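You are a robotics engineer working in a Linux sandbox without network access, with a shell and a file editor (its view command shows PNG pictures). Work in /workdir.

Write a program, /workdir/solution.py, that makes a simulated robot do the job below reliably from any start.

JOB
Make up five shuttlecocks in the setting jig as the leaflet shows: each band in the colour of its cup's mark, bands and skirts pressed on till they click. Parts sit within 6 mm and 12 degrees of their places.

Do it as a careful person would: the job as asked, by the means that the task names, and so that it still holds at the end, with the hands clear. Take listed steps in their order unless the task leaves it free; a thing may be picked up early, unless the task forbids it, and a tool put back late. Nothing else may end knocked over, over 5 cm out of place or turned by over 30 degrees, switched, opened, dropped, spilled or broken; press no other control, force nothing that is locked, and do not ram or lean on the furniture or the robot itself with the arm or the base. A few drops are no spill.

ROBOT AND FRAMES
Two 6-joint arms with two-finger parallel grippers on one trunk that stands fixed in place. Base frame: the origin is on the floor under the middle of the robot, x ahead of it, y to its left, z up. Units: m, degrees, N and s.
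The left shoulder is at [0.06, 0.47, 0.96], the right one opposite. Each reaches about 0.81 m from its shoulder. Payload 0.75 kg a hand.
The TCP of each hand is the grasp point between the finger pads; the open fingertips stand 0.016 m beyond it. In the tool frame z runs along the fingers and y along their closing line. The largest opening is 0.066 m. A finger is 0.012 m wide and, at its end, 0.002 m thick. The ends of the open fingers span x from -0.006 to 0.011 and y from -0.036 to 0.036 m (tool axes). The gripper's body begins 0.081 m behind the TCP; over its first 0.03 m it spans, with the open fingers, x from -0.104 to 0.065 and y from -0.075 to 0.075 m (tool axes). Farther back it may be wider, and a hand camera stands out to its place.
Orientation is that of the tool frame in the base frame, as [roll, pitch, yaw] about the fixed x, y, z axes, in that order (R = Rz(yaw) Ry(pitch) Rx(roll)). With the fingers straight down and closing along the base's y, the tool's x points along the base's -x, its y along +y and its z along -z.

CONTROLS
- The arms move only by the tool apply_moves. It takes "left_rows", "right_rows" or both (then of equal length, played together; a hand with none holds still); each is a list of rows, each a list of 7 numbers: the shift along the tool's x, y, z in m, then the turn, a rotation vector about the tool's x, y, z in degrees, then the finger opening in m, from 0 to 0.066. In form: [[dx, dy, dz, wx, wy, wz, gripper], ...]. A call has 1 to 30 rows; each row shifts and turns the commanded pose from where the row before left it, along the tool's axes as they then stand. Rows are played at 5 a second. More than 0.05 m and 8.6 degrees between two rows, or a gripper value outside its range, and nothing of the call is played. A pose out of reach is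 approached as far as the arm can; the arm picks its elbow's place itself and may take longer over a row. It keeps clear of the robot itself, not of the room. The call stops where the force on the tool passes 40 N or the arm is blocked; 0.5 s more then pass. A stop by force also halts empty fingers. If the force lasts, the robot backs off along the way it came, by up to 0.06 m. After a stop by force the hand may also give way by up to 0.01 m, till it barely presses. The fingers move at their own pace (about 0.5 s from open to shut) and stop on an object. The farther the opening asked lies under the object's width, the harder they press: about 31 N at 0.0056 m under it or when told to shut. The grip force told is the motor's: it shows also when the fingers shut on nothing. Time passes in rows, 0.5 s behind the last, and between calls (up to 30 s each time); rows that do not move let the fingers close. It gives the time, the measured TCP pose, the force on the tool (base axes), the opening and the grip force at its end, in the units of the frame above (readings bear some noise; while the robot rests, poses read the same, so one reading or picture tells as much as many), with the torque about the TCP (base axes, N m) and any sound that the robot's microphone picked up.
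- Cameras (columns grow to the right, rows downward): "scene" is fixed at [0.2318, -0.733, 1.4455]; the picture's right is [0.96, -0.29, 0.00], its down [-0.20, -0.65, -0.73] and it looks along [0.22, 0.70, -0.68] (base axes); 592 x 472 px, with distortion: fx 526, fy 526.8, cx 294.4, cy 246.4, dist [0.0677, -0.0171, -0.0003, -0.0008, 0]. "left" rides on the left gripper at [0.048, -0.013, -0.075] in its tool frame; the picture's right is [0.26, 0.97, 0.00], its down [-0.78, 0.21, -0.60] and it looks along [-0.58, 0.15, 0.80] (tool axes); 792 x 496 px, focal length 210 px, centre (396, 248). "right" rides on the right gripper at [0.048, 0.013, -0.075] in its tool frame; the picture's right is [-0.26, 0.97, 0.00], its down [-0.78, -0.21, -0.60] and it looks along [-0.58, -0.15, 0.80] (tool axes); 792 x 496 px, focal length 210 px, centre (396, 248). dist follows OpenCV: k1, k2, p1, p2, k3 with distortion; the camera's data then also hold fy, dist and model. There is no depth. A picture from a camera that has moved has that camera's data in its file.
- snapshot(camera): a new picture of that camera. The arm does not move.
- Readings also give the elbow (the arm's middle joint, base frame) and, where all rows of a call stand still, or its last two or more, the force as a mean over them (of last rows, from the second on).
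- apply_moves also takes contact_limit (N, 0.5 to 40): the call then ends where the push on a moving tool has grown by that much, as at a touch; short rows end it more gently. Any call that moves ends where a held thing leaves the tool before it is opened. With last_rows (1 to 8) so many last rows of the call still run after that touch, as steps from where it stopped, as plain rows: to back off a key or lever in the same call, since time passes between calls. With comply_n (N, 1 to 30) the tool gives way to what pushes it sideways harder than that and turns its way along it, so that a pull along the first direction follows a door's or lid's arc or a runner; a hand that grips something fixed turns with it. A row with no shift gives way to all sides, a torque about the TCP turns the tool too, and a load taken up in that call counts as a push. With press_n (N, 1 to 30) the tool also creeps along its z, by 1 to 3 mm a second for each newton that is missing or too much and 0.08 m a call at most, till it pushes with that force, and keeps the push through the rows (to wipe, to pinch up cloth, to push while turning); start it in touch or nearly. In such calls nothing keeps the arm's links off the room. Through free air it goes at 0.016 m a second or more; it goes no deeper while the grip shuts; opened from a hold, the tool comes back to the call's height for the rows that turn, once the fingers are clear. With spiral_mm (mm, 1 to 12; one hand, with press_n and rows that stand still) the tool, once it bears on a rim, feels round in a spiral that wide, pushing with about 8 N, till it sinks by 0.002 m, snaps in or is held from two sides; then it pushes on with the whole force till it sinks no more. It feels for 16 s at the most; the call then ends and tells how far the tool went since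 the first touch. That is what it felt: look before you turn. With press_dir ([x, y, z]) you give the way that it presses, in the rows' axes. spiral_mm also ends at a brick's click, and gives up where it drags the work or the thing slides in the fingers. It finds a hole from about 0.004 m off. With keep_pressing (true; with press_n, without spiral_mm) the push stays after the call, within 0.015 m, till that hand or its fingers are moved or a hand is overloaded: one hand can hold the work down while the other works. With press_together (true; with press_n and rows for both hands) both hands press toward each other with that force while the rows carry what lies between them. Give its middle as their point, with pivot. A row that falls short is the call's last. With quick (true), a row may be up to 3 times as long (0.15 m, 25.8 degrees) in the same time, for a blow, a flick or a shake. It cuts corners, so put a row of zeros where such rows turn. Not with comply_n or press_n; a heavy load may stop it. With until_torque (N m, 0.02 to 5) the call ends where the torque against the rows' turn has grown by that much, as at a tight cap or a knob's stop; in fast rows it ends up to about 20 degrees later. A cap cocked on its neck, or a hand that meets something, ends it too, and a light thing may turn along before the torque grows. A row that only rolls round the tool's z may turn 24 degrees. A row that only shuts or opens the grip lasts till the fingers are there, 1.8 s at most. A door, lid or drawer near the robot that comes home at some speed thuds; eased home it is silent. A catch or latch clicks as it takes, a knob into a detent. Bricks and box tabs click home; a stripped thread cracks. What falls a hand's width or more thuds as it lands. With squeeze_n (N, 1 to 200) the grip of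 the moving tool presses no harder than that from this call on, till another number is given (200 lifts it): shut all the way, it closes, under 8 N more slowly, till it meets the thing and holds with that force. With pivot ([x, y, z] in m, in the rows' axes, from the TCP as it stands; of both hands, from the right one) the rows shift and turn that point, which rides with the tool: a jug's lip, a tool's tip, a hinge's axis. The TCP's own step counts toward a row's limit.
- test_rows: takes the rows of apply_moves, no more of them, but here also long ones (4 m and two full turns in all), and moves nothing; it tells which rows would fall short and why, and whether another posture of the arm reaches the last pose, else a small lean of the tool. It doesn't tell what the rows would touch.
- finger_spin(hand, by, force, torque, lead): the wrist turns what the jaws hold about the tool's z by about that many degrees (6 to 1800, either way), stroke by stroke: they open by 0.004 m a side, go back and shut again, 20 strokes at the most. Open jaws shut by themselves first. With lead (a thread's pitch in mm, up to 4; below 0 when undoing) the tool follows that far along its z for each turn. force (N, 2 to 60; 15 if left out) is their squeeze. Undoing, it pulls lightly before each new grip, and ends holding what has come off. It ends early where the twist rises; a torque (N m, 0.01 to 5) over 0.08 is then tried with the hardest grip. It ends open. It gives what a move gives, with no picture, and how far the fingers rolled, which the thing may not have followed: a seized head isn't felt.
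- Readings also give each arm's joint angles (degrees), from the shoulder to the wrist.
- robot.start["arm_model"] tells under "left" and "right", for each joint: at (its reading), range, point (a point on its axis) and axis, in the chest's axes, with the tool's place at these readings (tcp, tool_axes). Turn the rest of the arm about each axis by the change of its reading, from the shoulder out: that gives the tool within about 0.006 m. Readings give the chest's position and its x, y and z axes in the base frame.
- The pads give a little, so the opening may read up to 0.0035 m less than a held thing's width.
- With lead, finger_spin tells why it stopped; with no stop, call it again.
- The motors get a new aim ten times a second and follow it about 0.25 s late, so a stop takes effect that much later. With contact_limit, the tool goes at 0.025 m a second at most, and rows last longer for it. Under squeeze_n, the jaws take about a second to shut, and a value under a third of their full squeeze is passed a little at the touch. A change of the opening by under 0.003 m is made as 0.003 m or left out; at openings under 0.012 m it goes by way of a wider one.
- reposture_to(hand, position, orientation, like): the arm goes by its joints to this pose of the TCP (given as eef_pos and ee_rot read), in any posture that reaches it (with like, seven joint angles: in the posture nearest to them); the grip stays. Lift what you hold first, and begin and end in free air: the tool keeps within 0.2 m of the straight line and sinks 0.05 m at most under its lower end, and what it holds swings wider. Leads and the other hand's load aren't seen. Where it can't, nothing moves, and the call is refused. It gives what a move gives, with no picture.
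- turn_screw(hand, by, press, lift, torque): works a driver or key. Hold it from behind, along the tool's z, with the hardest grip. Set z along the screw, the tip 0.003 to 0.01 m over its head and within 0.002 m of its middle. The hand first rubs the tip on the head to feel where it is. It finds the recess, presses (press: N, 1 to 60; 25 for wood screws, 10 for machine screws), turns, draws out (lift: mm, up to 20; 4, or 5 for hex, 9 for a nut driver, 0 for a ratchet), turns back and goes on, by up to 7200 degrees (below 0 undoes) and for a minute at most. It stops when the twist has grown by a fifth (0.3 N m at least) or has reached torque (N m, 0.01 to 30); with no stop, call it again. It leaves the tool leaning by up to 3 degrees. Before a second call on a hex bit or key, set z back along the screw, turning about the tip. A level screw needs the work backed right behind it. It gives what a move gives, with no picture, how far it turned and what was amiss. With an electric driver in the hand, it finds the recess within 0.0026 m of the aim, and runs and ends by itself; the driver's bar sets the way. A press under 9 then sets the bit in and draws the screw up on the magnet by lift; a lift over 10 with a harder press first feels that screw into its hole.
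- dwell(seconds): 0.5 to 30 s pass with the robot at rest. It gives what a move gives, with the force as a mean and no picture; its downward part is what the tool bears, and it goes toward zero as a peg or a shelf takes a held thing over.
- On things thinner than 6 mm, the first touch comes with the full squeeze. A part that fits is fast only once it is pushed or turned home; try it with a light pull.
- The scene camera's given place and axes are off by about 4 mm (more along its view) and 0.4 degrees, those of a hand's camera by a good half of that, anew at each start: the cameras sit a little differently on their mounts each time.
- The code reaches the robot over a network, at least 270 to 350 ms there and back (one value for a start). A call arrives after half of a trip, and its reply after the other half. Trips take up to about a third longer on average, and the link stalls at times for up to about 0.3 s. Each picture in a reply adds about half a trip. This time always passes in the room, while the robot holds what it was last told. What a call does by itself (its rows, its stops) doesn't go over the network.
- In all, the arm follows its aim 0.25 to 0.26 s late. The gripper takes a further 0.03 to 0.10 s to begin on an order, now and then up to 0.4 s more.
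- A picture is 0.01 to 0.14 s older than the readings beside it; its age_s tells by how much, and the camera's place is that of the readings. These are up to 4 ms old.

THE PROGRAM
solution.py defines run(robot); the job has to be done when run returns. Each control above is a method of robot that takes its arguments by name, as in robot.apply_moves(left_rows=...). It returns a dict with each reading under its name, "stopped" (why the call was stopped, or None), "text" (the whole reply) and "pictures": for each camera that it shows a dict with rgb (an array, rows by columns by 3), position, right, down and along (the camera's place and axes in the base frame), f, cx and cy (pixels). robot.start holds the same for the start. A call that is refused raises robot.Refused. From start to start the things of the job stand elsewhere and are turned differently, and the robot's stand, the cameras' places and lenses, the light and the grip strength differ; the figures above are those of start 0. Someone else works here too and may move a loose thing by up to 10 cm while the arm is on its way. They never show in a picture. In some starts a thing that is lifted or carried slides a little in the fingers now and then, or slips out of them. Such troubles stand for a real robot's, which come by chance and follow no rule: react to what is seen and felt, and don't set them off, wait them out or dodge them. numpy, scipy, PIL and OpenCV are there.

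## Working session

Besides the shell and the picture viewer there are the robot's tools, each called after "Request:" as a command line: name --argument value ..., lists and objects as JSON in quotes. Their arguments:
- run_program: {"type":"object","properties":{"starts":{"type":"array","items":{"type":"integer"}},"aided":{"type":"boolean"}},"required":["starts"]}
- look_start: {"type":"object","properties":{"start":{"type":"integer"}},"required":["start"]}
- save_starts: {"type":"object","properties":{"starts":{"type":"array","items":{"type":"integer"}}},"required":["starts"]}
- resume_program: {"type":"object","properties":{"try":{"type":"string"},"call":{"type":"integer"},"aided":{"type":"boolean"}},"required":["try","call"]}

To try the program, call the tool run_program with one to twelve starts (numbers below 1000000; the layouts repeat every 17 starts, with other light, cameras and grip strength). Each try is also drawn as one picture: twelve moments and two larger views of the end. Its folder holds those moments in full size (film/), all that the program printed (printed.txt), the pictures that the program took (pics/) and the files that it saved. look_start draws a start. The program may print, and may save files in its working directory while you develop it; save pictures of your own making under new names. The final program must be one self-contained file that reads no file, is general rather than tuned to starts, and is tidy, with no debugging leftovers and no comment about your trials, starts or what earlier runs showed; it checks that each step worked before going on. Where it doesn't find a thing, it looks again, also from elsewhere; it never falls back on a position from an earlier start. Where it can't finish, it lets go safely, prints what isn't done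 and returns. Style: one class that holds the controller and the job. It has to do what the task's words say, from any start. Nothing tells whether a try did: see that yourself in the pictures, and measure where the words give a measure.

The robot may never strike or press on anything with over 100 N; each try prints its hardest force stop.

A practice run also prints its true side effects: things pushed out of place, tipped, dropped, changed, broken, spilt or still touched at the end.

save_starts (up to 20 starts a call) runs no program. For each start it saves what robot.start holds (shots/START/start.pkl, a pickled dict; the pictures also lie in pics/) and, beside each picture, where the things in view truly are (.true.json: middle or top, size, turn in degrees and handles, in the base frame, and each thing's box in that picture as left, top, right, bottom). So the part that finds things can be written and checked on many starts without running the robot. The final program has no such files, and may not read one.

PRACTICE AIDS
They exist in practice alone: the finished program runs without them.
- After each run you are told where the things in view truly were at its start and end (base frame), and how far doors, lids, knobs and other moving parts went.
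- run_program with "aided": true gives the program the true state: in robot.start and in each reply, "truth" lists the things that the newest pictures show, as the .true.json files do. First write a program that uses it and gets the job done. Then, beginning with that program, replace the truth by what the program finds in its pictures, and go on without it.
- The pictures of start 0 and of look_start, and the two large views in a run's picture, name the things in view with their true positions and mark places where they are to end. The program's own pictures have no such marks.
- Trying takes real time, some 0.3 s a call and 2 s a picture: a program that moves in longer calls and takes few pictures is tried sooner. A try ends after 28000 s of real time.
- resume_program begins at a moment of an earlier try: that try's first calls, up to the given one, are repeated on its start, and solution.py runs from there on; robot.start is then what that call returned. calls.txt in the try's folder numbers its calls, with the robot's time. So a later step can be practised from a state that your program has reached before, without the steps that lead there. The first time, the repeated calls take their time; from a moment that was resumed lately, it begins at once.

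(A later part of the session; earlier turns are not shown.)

Request:
run_program --starts '[307,308,309,310,311,312,313,314]'

```text
start 307: the program ran to its end; ended at 2566 s after 1030 calls; force stops 0; side effects: none; picture: runs/042_start307/film.png
truly, at the start (base frame, m): blank cork middle [0.335, 0.166, 0.757], turned -90.0 degrees; setting cone middle [0.591, -0.209, 0.775], turned -96.0 degrees; blank cork middle [0.335, 0.118, 0.757], turned -90.0 degrees; setting cone middle [0.392, -0.291, 0.775], turned -61.0 degrees; blank cork middle [0.335, 0.07, 0.757], turned -90.0 degrees; setting cone middle [0.562, -0.405, 0.775], turned 138.0 degrees; blank cork middle [0.335, 0.022, 0.757], turned -90.0 degrees; setting cone middle [0.585, -0.108, 0.775], turned 31.0 degrees; blank cork middle [0.335, -0.026, 0.757], turned -90.0 degrees; setting cone middle [0.622, -0.308, 0.775], turned -14.0 degrees; green speed band middle [0.335, -0.22, 0.759], turned 90.0 degrees; glued skirt middle [0.4, 0.258, 0.781], turned 90.0 degrees; blue speed band middle [0.335, -0.124, 0.759], turned 90.0 degrees; glued skirt middle [0.49, 0.258, 0.781], turned 90.0 degrees; red speed band middle [0.335, -0.316, 0.759], turned 90.0 degrees; glued skirt middle [0.355, 0.342, 0.781], turned 90.0 degrees
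truly, at the end (base frame, m): setting cone middle [0.465, -0.03, 0.817], turned -72.0 degrees; setting cone middle [0.465, 0.138, 0.816], turned -12.0 degrees; setting cone middle [0.465, -0.114, 0.816], turned 174.0 degrees; setting cone middle [0.465, 0.054, 0.817], turned 29.0 degrees; setting cone middle [0.465, -0.198, 0.817], turned 10.0 degrees; green speed band middle [0.465, -0.198, 0.768], turned 82.0 degrees; glued skirt middle [0.465, 0.054, 0.799], turned 54.0 degrees; blue speed band middle [0.465, 0.054, 0.768], turned -175.0 degrees; glued skirt middle [0.465, -0.114, 0.799], turned 91.0 degrees; red speed band middle [0.465, -0.03, 0.768], turned 89.0 degrees; glued skirt middle [0.465, 0.138, 0.799], turned 87.0 degrees; blue speed band middle [0.465, -0.114, 0.768], turned 102.0 degrees; glued skirt middle [0.465, -0.03, 0.799], turned 79.0 degrees; green speed band middle [0.465, 0.138, 0.768], turned 78.0 degrees; glued skirt middle [0.465, -0.198, 0.799], turned 38.0 degrees; red tape gun middle [0.464, 0.534, 0.769], turned 10.0 degrees
All five shuttlecocks are made up.

start 308: the program ran to its end; ended at 2273 s after 934 calls; force stops 0; side effects: none; picture: runs/042_start308/film.png
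truly, at the start (base frame, m): blank cork middle [0.335, 0.166, 0.757], turned -90.0 degrees; setting cone middle [0.383, -0.418, 0.775], turned 113.0 degrees; blank cork middle [0.335, 0.118, 0.757], turned -90.0 degrees; setting cone middle [0.559, -0.187, 0.775], turned -83.0 degrees; blank cork middle [0.335, 0.07, 0.757], turned -90.0 degrees; setting cone middle [0.315, -0.397, 0.775], turned -109.0 degrees; blank cork middle [0.335, 0.022, 0.757], turned -90.0 degrees; setting cone middle [0.448, -0.419, 0.775], turned 56.0 degrees; blank cork middle [0.335, -0.026, 0.757], turned -90.0 degrees; setting cone middle [0.64, -0.32, 0.775], turned 18.0 degrees; green speed band middle [0.335, -0.22, 0.759], turned 90.0 degrees; glued skirt middle [0.4, 0.258, 0.781], turned 90.0 degrees; blue speed band middle [0.335, -0.124, 0.759], turned 90.0 degrees; glued skirt middle [0.49, 0.258, 0.781], turned 90.0 degrees; red speed band middle [0.335, -0.316, 0.759], turned 90.0 degrees; glued skirt middle [0.355, 0.342, 0.781], turned 90.0 degrees
truly, at the end (base frame, m): setting cone middle [0.465, -0.198, 0.816], turned 138.0 degrees; setting cone middle [0.465, 0.138, 0.816], turned 1.0 degrees; setting cone middle [0.465, -0.114, 0.817], turned -85.0 degrees; setting cone middle [0.465, -0.03, 0.816], turned 104.0 degrees; setting cone middle [0.465, 0.054, 0.816], turned 55.0 degrees; green speed band middle [0.465, -0.198, 0.768], turned 78.0 degrees; glued skirt middle [0.465, 0.054, 0.799], turned 63.0 degrees; blue speed band middle [0.465, 0.054, 0.768], turned -168.0 degrees; glued skirt middle [0.465, -0.114, 0.799], turned 95.0 degrees; red speed band middle [0.465, -0.03, 0.768], turned 134.0 degrees; glued skirt middle [0.465, 0.138, 0.799], turned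 83.0 degrees; blue speed band middle [0.465, -0.114, 0.768], turned 92.0 degrees; glued skirt middle [0.465, -0.03, 0.799], turned 81.0 degrees; green speed band middle [0.465, 0.138, 0.768], turned 73.0 degrees; glued skirt middle [0.465, -0.198, 0.799], turned 38.0 degrees; red tape gun middle [0.464, 0.534, 0.769], turned 10.0 degrees
All five shuttlecocks are made up.

start 309: the program ran to its end; ended at 2794 s after 1106 calls; force stops 1, the hardest at 40 N; side effects: none; picture: runs/042_start309/film.png
truly, at the start (base frame, m): blank cork middle [0.435, 0.266, 0.757], turned -90.0 degrees; setting cone middle [0.669, 0.177, 0.775], turned 62.0 degrees; blank cork middle [0.435, 0.218, 0.757], turned -90.0 degrees; setting cone middle [0.377, -0.277, 0.775], turned 101.0 degrees; blank cork middle [0.435, 0.17, 0.757], turned -90.0 degrees; setting cone middle [0.663, -0.051, 0.775], turned 115.0 degrees; blank cork middle [0.435, 0.122, 0.757], turned -90.0 degrees; setting cone middle [0.692, -0.275, 0.775], turned 158.0 degrees; blank cork middle [0.435, 0.074, 0.757], turned -90.0 degrees; setting cone middle [0.45, -0.323, 0.775], turned -146.0 degrees; green speed band middle [0.435, -0.12, 0.759], turned 90.0 degrees; glued skirt middle [0.5, 0.358, 0.781], turned 90.0 degrees; blue speed band middle [0.435, -0.024, 0.759], turned 90.0 degrees; glued skirt middle [0.59, 0.358, 0.781], turned 90.0 degrees; red speed band middle [0.435, -0.216, 0.759], turned 90.0 degrees; glued skirt middle [0.455, 0.442, 0.781], turned 90.0 degrees
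truly, at the end (base frame, m): setting cone middle [0.565, 0.238, 0.816], turned 60.0 degrees; setting cone middle [0.566, -0.098, 0.816], turned -42.0 degrees; setting cone middle [0.565, -0.014, 0.817], turned -165.0 degrees; setting cone middle [0.565, 0.154, 0.816], turned -111.0 degrees; glued skirt middle [0.565, 0.154, 0.799], turned 106.0 degrees; blue speed band middle [0.565, 0.154, 0.768], turned -172.0 degrees; glued skirt middle [0.565, 0.07, 0.799], turned 56.0 degrees; glued skirt middle [0.565, 0.238, 0.799], turned 66.0 degrees; glued skirt middle [0.566, -0.098, 0.799], turned 115.0 degrees; green speed band middle [0.565, 0.238, 0.768], turned 149.0 degrees; glued skirt middle [0.565, -0.014, 0.799], turned 94.0 degrees; used frame middle [0.486, -0.513, 0.757], turned 70.0 degrees; used cork middle [0.477, -0.538, 0.753], turned 70.0 degrees; used cork middle [0.595, -0.468, 0.753], turned -55.0 degrees; used cork middle [0.452, -0.617, 0.753], turned -70.0 degrees; used frame middle [0.61, -0.489, 0.757], turned -55.0 degrees
All five shuttlecocks are made up.

start 310: the program ran to its end; ended at 2775 s after 1105 calls; force stops 4, the hardest at 49 N; side effects: none; picture: runs/042_start310/film.png
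truly, at the start (base frame, m): blank cork middle [0.335, 0.166, 0.757], turned -90.0 degrees; setting cone middle [0.551, -0.386, 0.775], turned 121.0 degrees; blank cork middle [0.335, 0.118, 0.757], turned -90.0 degrees; setting cone middle [0.391, -0.169, 0.775], turned -137.0 degrees; blank cork middle [0.335, 0.07, 0.757], turned -90.0 degrees; setting cone middle [0.28, -0.254, 0.775], turned 31.0 degrees; blank cork middle [0.335, 0.022, 0.757], turned -90.0 degrees; setting cone middle [0.588, -0.279, 0.775], turned 37.0 degrees; blank cork middle [0.335, -0.026, 0.757], turned -90.0 degrees; setting cone middle [0.423, -0.408, 0.775], turned -178.0 degrees; green speed band middle [0.335, -0.22, 0.759], turned 90.0 degrees; glued skirt middle [0.4, 0.258, 0.781], turned 90.0 degrees; blue speed band middle [0.335, -0.124, 0.759], turned 90.0 degrees; glued skirt middle [0.49, 0.258, 0.781], turned 90.0 degrees; red speed band middle [0.335, -0.316, 0.759], turned 90.0 degrees; glued skirt middle [0.355, 0.342, 0.781], turned 90.0 degrees
truly, at the end (base frame, m): setting cone middle [0.465, -0.03, 0.816], turned 157.0 degrees; setting cone middle [0.465, 0.138, 0.816], turned -101.0 degrees; setting cone middle [0.465, -0.114, 0.817], turned 19.0 degrees; setting cone middle [0.465, 0.054, 0.817], turned 61.0 degrees; setting cone middle [0.465, -0.198, 0.816], turned -154.0 degrees; green speed band middle [0.465, -0.198, 0.768], turned 77.0 degrees; glued skirt middle [0.465, 0.054, 0.799], turned 59.0 degrees; blue speed band middle [0.465, 0.054, 0.768], turned -53.0 degrees; glued skirt middle [0.465, -0.114, 0.799], turned 96.0 degrees; red speed band middle [0.465, -0.03, 0.768], turned 86.0 degrees; glued skirt middle [0.465, 0.138, 0.799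], turned 87.0 degrees; blue speed band middle [0.465, -0.114, 0.768], turned 108.0 degrees; glued skirt middle [0.465, -0.03, 0.799], turned 74.0 degrees; green speed band middle [0.465, 0.138, 0.768], turned 77.0 degrees; glued skirt middle [0.465, -0.198, 0.799], turned 35.0 degrees; red tape gun middle [0.464, 0.534, 0.769], turned 10.0 degrees
All five shuttlecocks are made up.

start 311: the program ran to its end; ended at 2222 s after 893 calls; force stops 0; side effects: none; picture: runs/042_start311/film.png
truly, at the start (base frame, m): blank cork middle [0.335, 0.166, 0.757], turned -90.0 degrees; setting cone middle [0.594, -0.219, 0.775], turned -132.0 degrees; blank cork middle [0.335, 0.118, 0.757], turned -90.0 degrees; setting cone middle [0.589, -0.084, 0.775], turned -122.0 degrees; blank cork middle [0.335, 0.07, 0.757], turned -90.0 degrees; setting cone middle [0.458, -0.313, 0.775], turned 16.0 degrees; blank cork middle [0.335, 0.022, 0.757], turned -90.0 degrees; setting cone middle [0.629, -0.401, 0.775], turned -116.0 degrees; blank cork middle [0.335, -0.026, 0.757], turned -90.0 degrees; setting cone middle [0.496, -0.247, 0.775], turned -17.0 degrees; green speed band middle [0.335, -0.22, 0.759], turned 90.0 degrees; glued skirt middle [0.4, 0.258, 0.781], turned 90.0 degrees; blue speed band middle [0.335, -0.124, 0.759], turned 90.0 degrees; glued skirt middle [0.49, 0.258, 0.781], turned 90.0 degrees; red speed band middle [0.335, -0.316, 0.759], turned 90.0 degrees; glued skirt middle [0.355, 0.342, 0.781], turned 90.0 degrees
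truly, at the end (base frame, m): setting cone middle [0.465, 0.054, 0.816], turned -108.0 degrees; setting cone middle [0.465, -0.198, 0.816], turned -121.0 degrees; setting cone middle [0.465, -0.03, 0.817], turned 40.0 degrees; setting cone middle [0.465, -0.114, 0.816], turned -80.0 degrees; setting cone middle [0.465, 0.138, 0.816], turned 44.0 degrees; green speed band middle [0.465, -0.198, 0.768], turned 77.0 degrees; glued skirt middle [0.465, 0.054, 0.799], turned 64.0 degrees; blue speed band middle [0.465, 0.054, 0.768], turned 173.0 degrees; glued skirt middle [0.465, -0.114, 0.799], turned 93.0 degrees; red speed band middle [0.465, -0.03, 0.768], turned 76.0 degrees; glued skirt middle [0.465, 0.138, 0.799], turned 82.0 degrees; blue speed band middle [0.465, -0.114, 0.768], turned 103.0 degrees; glued skirt middle [0.465, -0.03, 0.799], turned 53.0 degrees; green speed band middle [0.465, 0.138, 0.768], turned 67.0 degrees; glued skirt middle [0.465, -0.198, 0.799], turned 36.0 degrees; red tape gun middle [0.464, 0.534, 0.769], turned 10.0 degrees
All five shuttlecocks are made up.

start 312: the program ran to its end; ended at 3857 s after 1142 calls; force stops 1, the hardest at 813 N; side effects: none; picture: runs/042_start312/film.png
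truly, at the start (base frame, m): blank cork middle [0.335, 0.116, 0.757], turned -90.0 degrees; setting cone middle [0.281, -0.227, 0.775], turned -133.0 degrees; blank cork middle [0.335, 0.068, 0.757], turned -90.0 degrees; setting cone middle [0.552, -0.266, 0.775], turned -66.0 degrees; blank cork middle [0.335, 0.02, 0.757], turned -90.0 degrees; setting cone middle [0.419, -0.324, 0.775], turned -157.0 degrees; blank cork middle [0.335, -0.028, 0.757], turned -90.0 degrees; setting cone middle [0.57, -0.087, 0.775], turned 148.0 degrees; blank cork middle [0.335, -0.076, 0.757], turned -90.0 degrees; setting cone middle [0.331, -0.504, 0.775], turned 104.0 degrees; green speed band middle [0.335, -0.27, 0.759], turned 90.0 degrees; glued skirt middle [0.4, 0.208, 0.781], turned 90.0 degrees; blue speed band middle [0.335, -0.174, 0.759], turned 90.0 degrees; glued skirt middle [0.49, 0.208, 0.781], turned 90.0 degrees; red speed band middle [0.335, -0.366, 0.759], turned 90.0 degrees; glued skirt middle [0.355, 0.292, 0.781], turned 90.0 degrees
truly, at the end (base frame, m): blank cork middle [0.465, 0.088, 0.76], turned -78.0 degrees; setting cone middle [0.281, -0.227, 0.775], turned -133.0 degrees; blank cork middle [0.465, -0.248, 0.76], turned -153.0 degrees; setting cone middle [0.552, -0.266, 0.775], turned -66.0 degrees; blank cork middle [0.465, 0.004, 0.76], turned -103.0 degrees; setting cone middle [0.419, -0.324, 0.775], turned -157.0 degrees; blank cork middle [0.465, -0.08, 0.76], turned -112.0 degrees; setting cone middle [0.465, 0.088, 0.817], turned 148.0 degrees; blank cork middle [0.465, -0.164, 0.76], turned -104.0 degrees; setting cone middle [0.331, -0.504, 0.775], turned 104.0 degrees; green speed band middle [0.592, 0.43, 0.743], turned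 -138.0 degrees; glued skirt middle [0.4, 0.208, 0.781], turned 90.0 degrees; blue speed band middle [0.465, 0.004, 0.768], turned 93.0 degrees; glued skirt middle [0.49, 0.208, 0.781], turned 90.0 degrees; red speed band middle [0.465, -0.08, 0.768], turned 126.0 degrees; glued skirt middle [0.465, 0.088, 0.799], turned 84.0 degrees
Giving up: no band could be fitted in cup 5
Not done: the band of cup 5, the skirt of cup 5, the skirt of cup 4, the skirt of cup 3, the skirt of cup 2, the cone of cup 2, the cone of cup 3, the cone of cup 4, the cone of cup 5.

start 313: the program ran to its end; ended at 2842 s after 1081 calls; force stops 0; side effects: none; picture: runs/042_start313/film.png
truly, at the start (base frame, m): blank cork middle [0.435, 0.266, 0.757], turned -90.0 degrees; setting cone middle [0.376, 0.033, 0.775], turned -13.0 degrees; blank cork middle [0.435, 0.218, 0.757], turned -90.0 degrees; setting cone middle [0.598, -0.274, 0.775], turned -154.0 degrees; blank cork middle [0.435, 0.17, 0.757], turned -90.0 degrees; setting cone middle [0.695, -0.171, 0.775], turned -97.0 degrees; blank cork middle [0.435, 0.122, 0.757], turned -90.0 degrees; setting cone middle [0.606, -0.173, 0.775], turned -11.0 degrees; blank cork middle [0.435, 0.075, 0.759], turned -177.0 degrees; setting cone middle [0.51, -0.152, 0.775], turned 100.0 degrees; green speed band middle [0.435, -0.12, 0.759], turned 90.0 degrees; glued skirt middle [0.5, 0.358, 0.781], turned 90.0 degrees; blue speed band middle [0.435, -0.024, 0.759], turned 90.0 degrees; glued skirt middle [0.59, 0.358, 0.781], turned 90.0 degrees; red speed band middle [0.435, -0.216, 0.759], turned 90.0 degrees; glued skirt middle [0.455, 0.442, 0.781], turned 90.0 degrees
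truly, at the end (base frame, m): setting cone middle [0.565, 0.238, 0.817], turned 11.0 degrees; setting cone middle [0.565, 0.07, 0.816], turned -106.0 degrees; setting cone middle [0.565, -0.098, 0.816], turned -96.0 degrees; setting cone middle [0.565, -0.014, 0.816], turned -11.0 degrees; setting cone middle [0.565, 0.154, 0.817], turned 124.0 degrees; green speed band middle [0.565, -0.098, 0.768], turned 89.0 degrees; glued skirt middle [0.565, -0.098, 0.799], turned -29.0 degrees; glued skirt middle [0.565, 0.154, 0.799], turned 96.0 degrees; glued skirt middle [0.565, 0.238, 0.799], turned 66.0 degrees; glued skirt middle [0.565, -0.014, 0.799], turned 131.0 degrees; green speed band middle [0.565, 0.238, 0.768], turned 125.0 degrees; glued skirt middle [0.565, 0.07, 0.799], turned 66.0 degrees; used frame middle [0.486, -0.513, 0.757], turned 70.0 degrees; used cork middle [0.477, -0.538, 0.753], turned 70.0 degrees; used cork middle [0.595, -0.468, 0.753], turned -55.0 degrees; used cork middle [0.452, -0.617, 0.753], turned -70.0 degrees
All five shuttlecocks are made up.

start 314: the program ran to its end; ended at 2452 s after 977 calls; force stops 0; side effects: none; picture: runs/042_start314/film.png
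truly, at the start (base frame, m): blank cork middle [0.335, 0.166, 0.757], turned -90.0 degrees; setting cone middle [0.418, -0.378, 0.775], turned -89.0 degrees; blank cork middle [0.335, 0.118, 0.757], turned -90.0 degrees; setting cone middle [0.295, -0.371, 0.775], turned -168.0 degrees; blank cork middle [0.336, 0.071, 0.758], turned -104.0 degrees; setting cone middle [0.276, -0.292, 0.775], turned -120.0 degrees; blank cork middle [0.335, 0.022, 0.757], turned -90.0 degrees; setting cone middle [0.495, -0.304, 0.775], turned 169.0 degrees; blank cork middle [0.335, -0.026, 0.757], turned -90.0 degrees; setting cone middle [0.717, -0.416, 0.775], turned 83.0 degrees; green speed band middle [0.335, -0.22, 0.759], turned 90.0 degrees; glued skirt middle [0.4, 0.258, 0.781], turned 90.0 degrees; blue speed band middle [0.335, -0.124, 0.759], turned 90.0 degrees; glued skirt middle [0.49, 0.258, 0.781], turned 90.0 degrees; red speed band middle [0.335, -0.316, 0.759], turned 90.0 degrees; glued skirt middle [0.355, 0.342, 0.781], turned 90.0 degrees
truly, at the end (base frame, m): setting cone middle [0.465, -0.03, 0.817], turned -53.0 degrees; setting cone middle [0.465, -0.198, 0.816], turned -121.0 degrees; setting cone middle [0.465, -0.114, 0.817], turned -119.0 degrees; setting cone middle [0.465, 0.138, 0.817], turned -155.0 degrees; setting cone middle [0.465, 0.054, 0.816], turned 131.0 degrees; green speed band middle [0.465, -0.198, 0.768], turned 77.0 degrees; glued skirt middle [0.465, 0.054, 0.799], turned 64.0 degrees; blue speed band middle [0.465, 0.054, 0.768], turned 172.0 degrees; glued skirt middle [0.465, -0.03, 0.799], turned 69.0 degrees; glued skirt middle [0.465, 0.138, 0.799], turned 88.0 degrees; blue speed band middle [0.465, -0.114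, 0.768], turned 84.0 degrees; glued skirt middle [0.465, -0.114, 0.799], turned 152.0 degrees; green speed band middle [0.465, 0.138, 0.768], turned 79.0 degrees; glued skirt middle [0.465, -0.198, 0.799], turned 36.0 degrees; red tape gun middle [0.464, 0.534, 0.769], turned 10.0 degrees; used cork middle [0.495, -0.568, 0.753], turned -55.0 degrees
All five shuttlecocks are made up.
```

```bash
cd /workdir; ls runs/042_start312 | head; ls runs/042_start312/pics | wc -l; head -5 runs/042_start312/calls.txt | cut -c1-400; grep -n -i "stop\|813\|thud\|pop" runs/042_start312/calls.txt | cut -c1-300 | head -40; cat runs/042_start312/printed.txt | tail
```

```text
calls.txt
film
film.png
pics
printed.txt
solution.py
616
1 2.3 s reposture_to
2 4.4 s reposture_to
3 4.7 s snapshot
4 5.2 s snapshot
5 5.8 s snapshot
813:813 2363.6 s apply_moves
1138:1138 3813.0 s snapshot
Giving up: no band could be fitted in cup 5
Not done: the band of cup 5, the skirt of cup 5, the skirt of cup 4, the skirt of cup 3, the skirt of cup 2, the cone of cup 2, the cone of cup 3, the cone of cup 4, the cone of cup 5.
```

View /workdir/runs/042_start312/film.png

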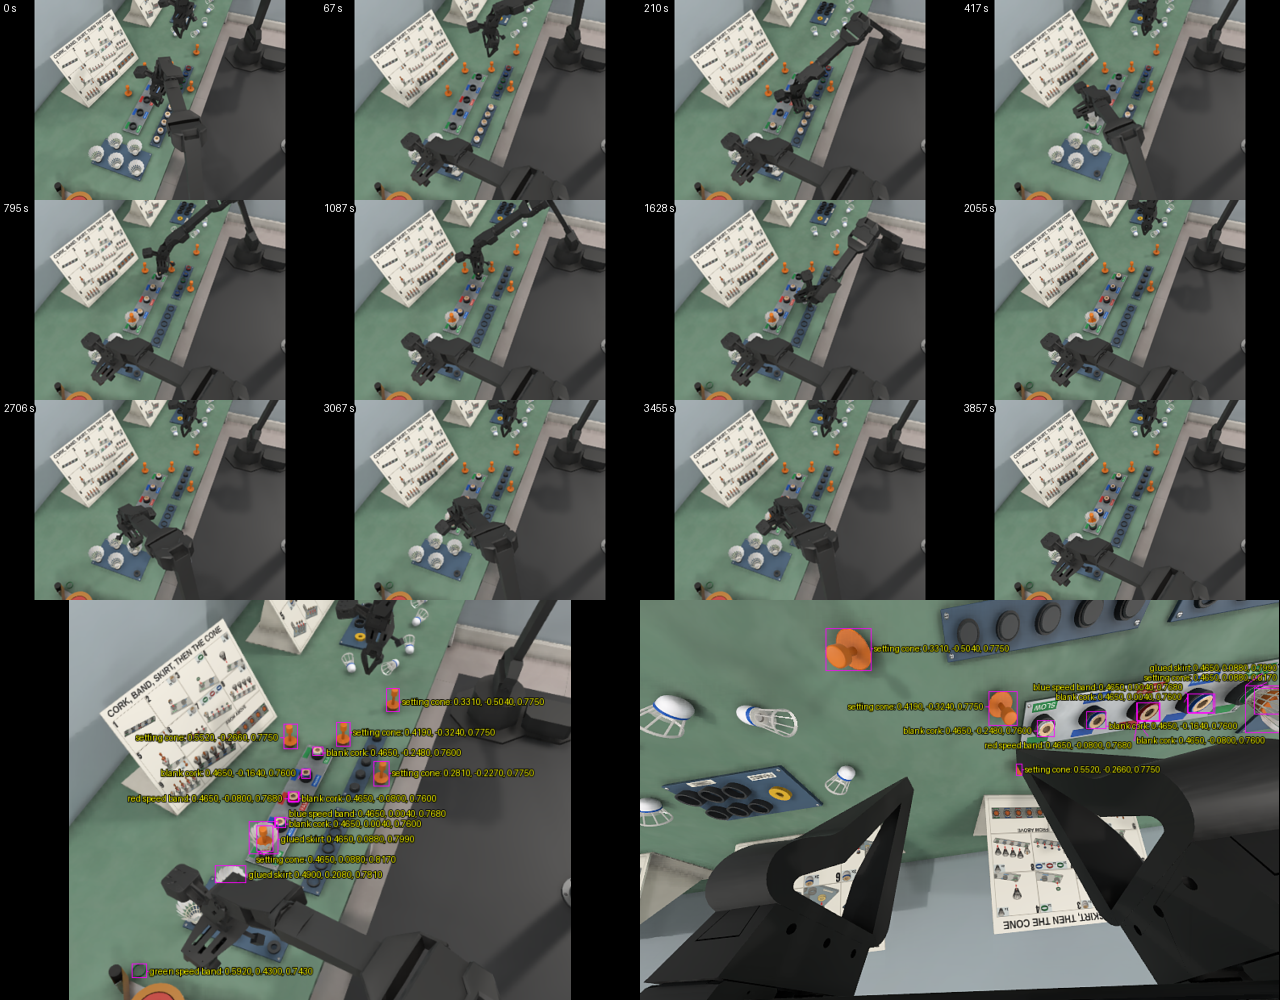

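```bash
cd /workdir; wc -l src/*.py; cat dev/v3.py
```

```text
  132 src/a_geom.py
  146 src/b_model.py
  329 src/c_vision.py
  177 src/d_plan.py
  308 src/e_core.py
  263 src/f_find.py
  117 src/g_route.py
  234 src/h_work.py
   10 src/z_run.py
 1716 total
from lib import *
ims=[]
for a in sys.argv[1:]:
    run,ns=a.split(':');P=picmap(run)
    for n in map(int,ns.split(',')):
        n=min(k for k in P if k>=n)
        im=np.array(Image.open(P[n]).convert('RGB')); cv2.putText(im,'%s %d'%(run,n),(5,20),0,.6,(255,255,0)); ims.append(cv2.resize(im,(600,376)))
mont(ims,'/workdir/pics/a.png',2)
```

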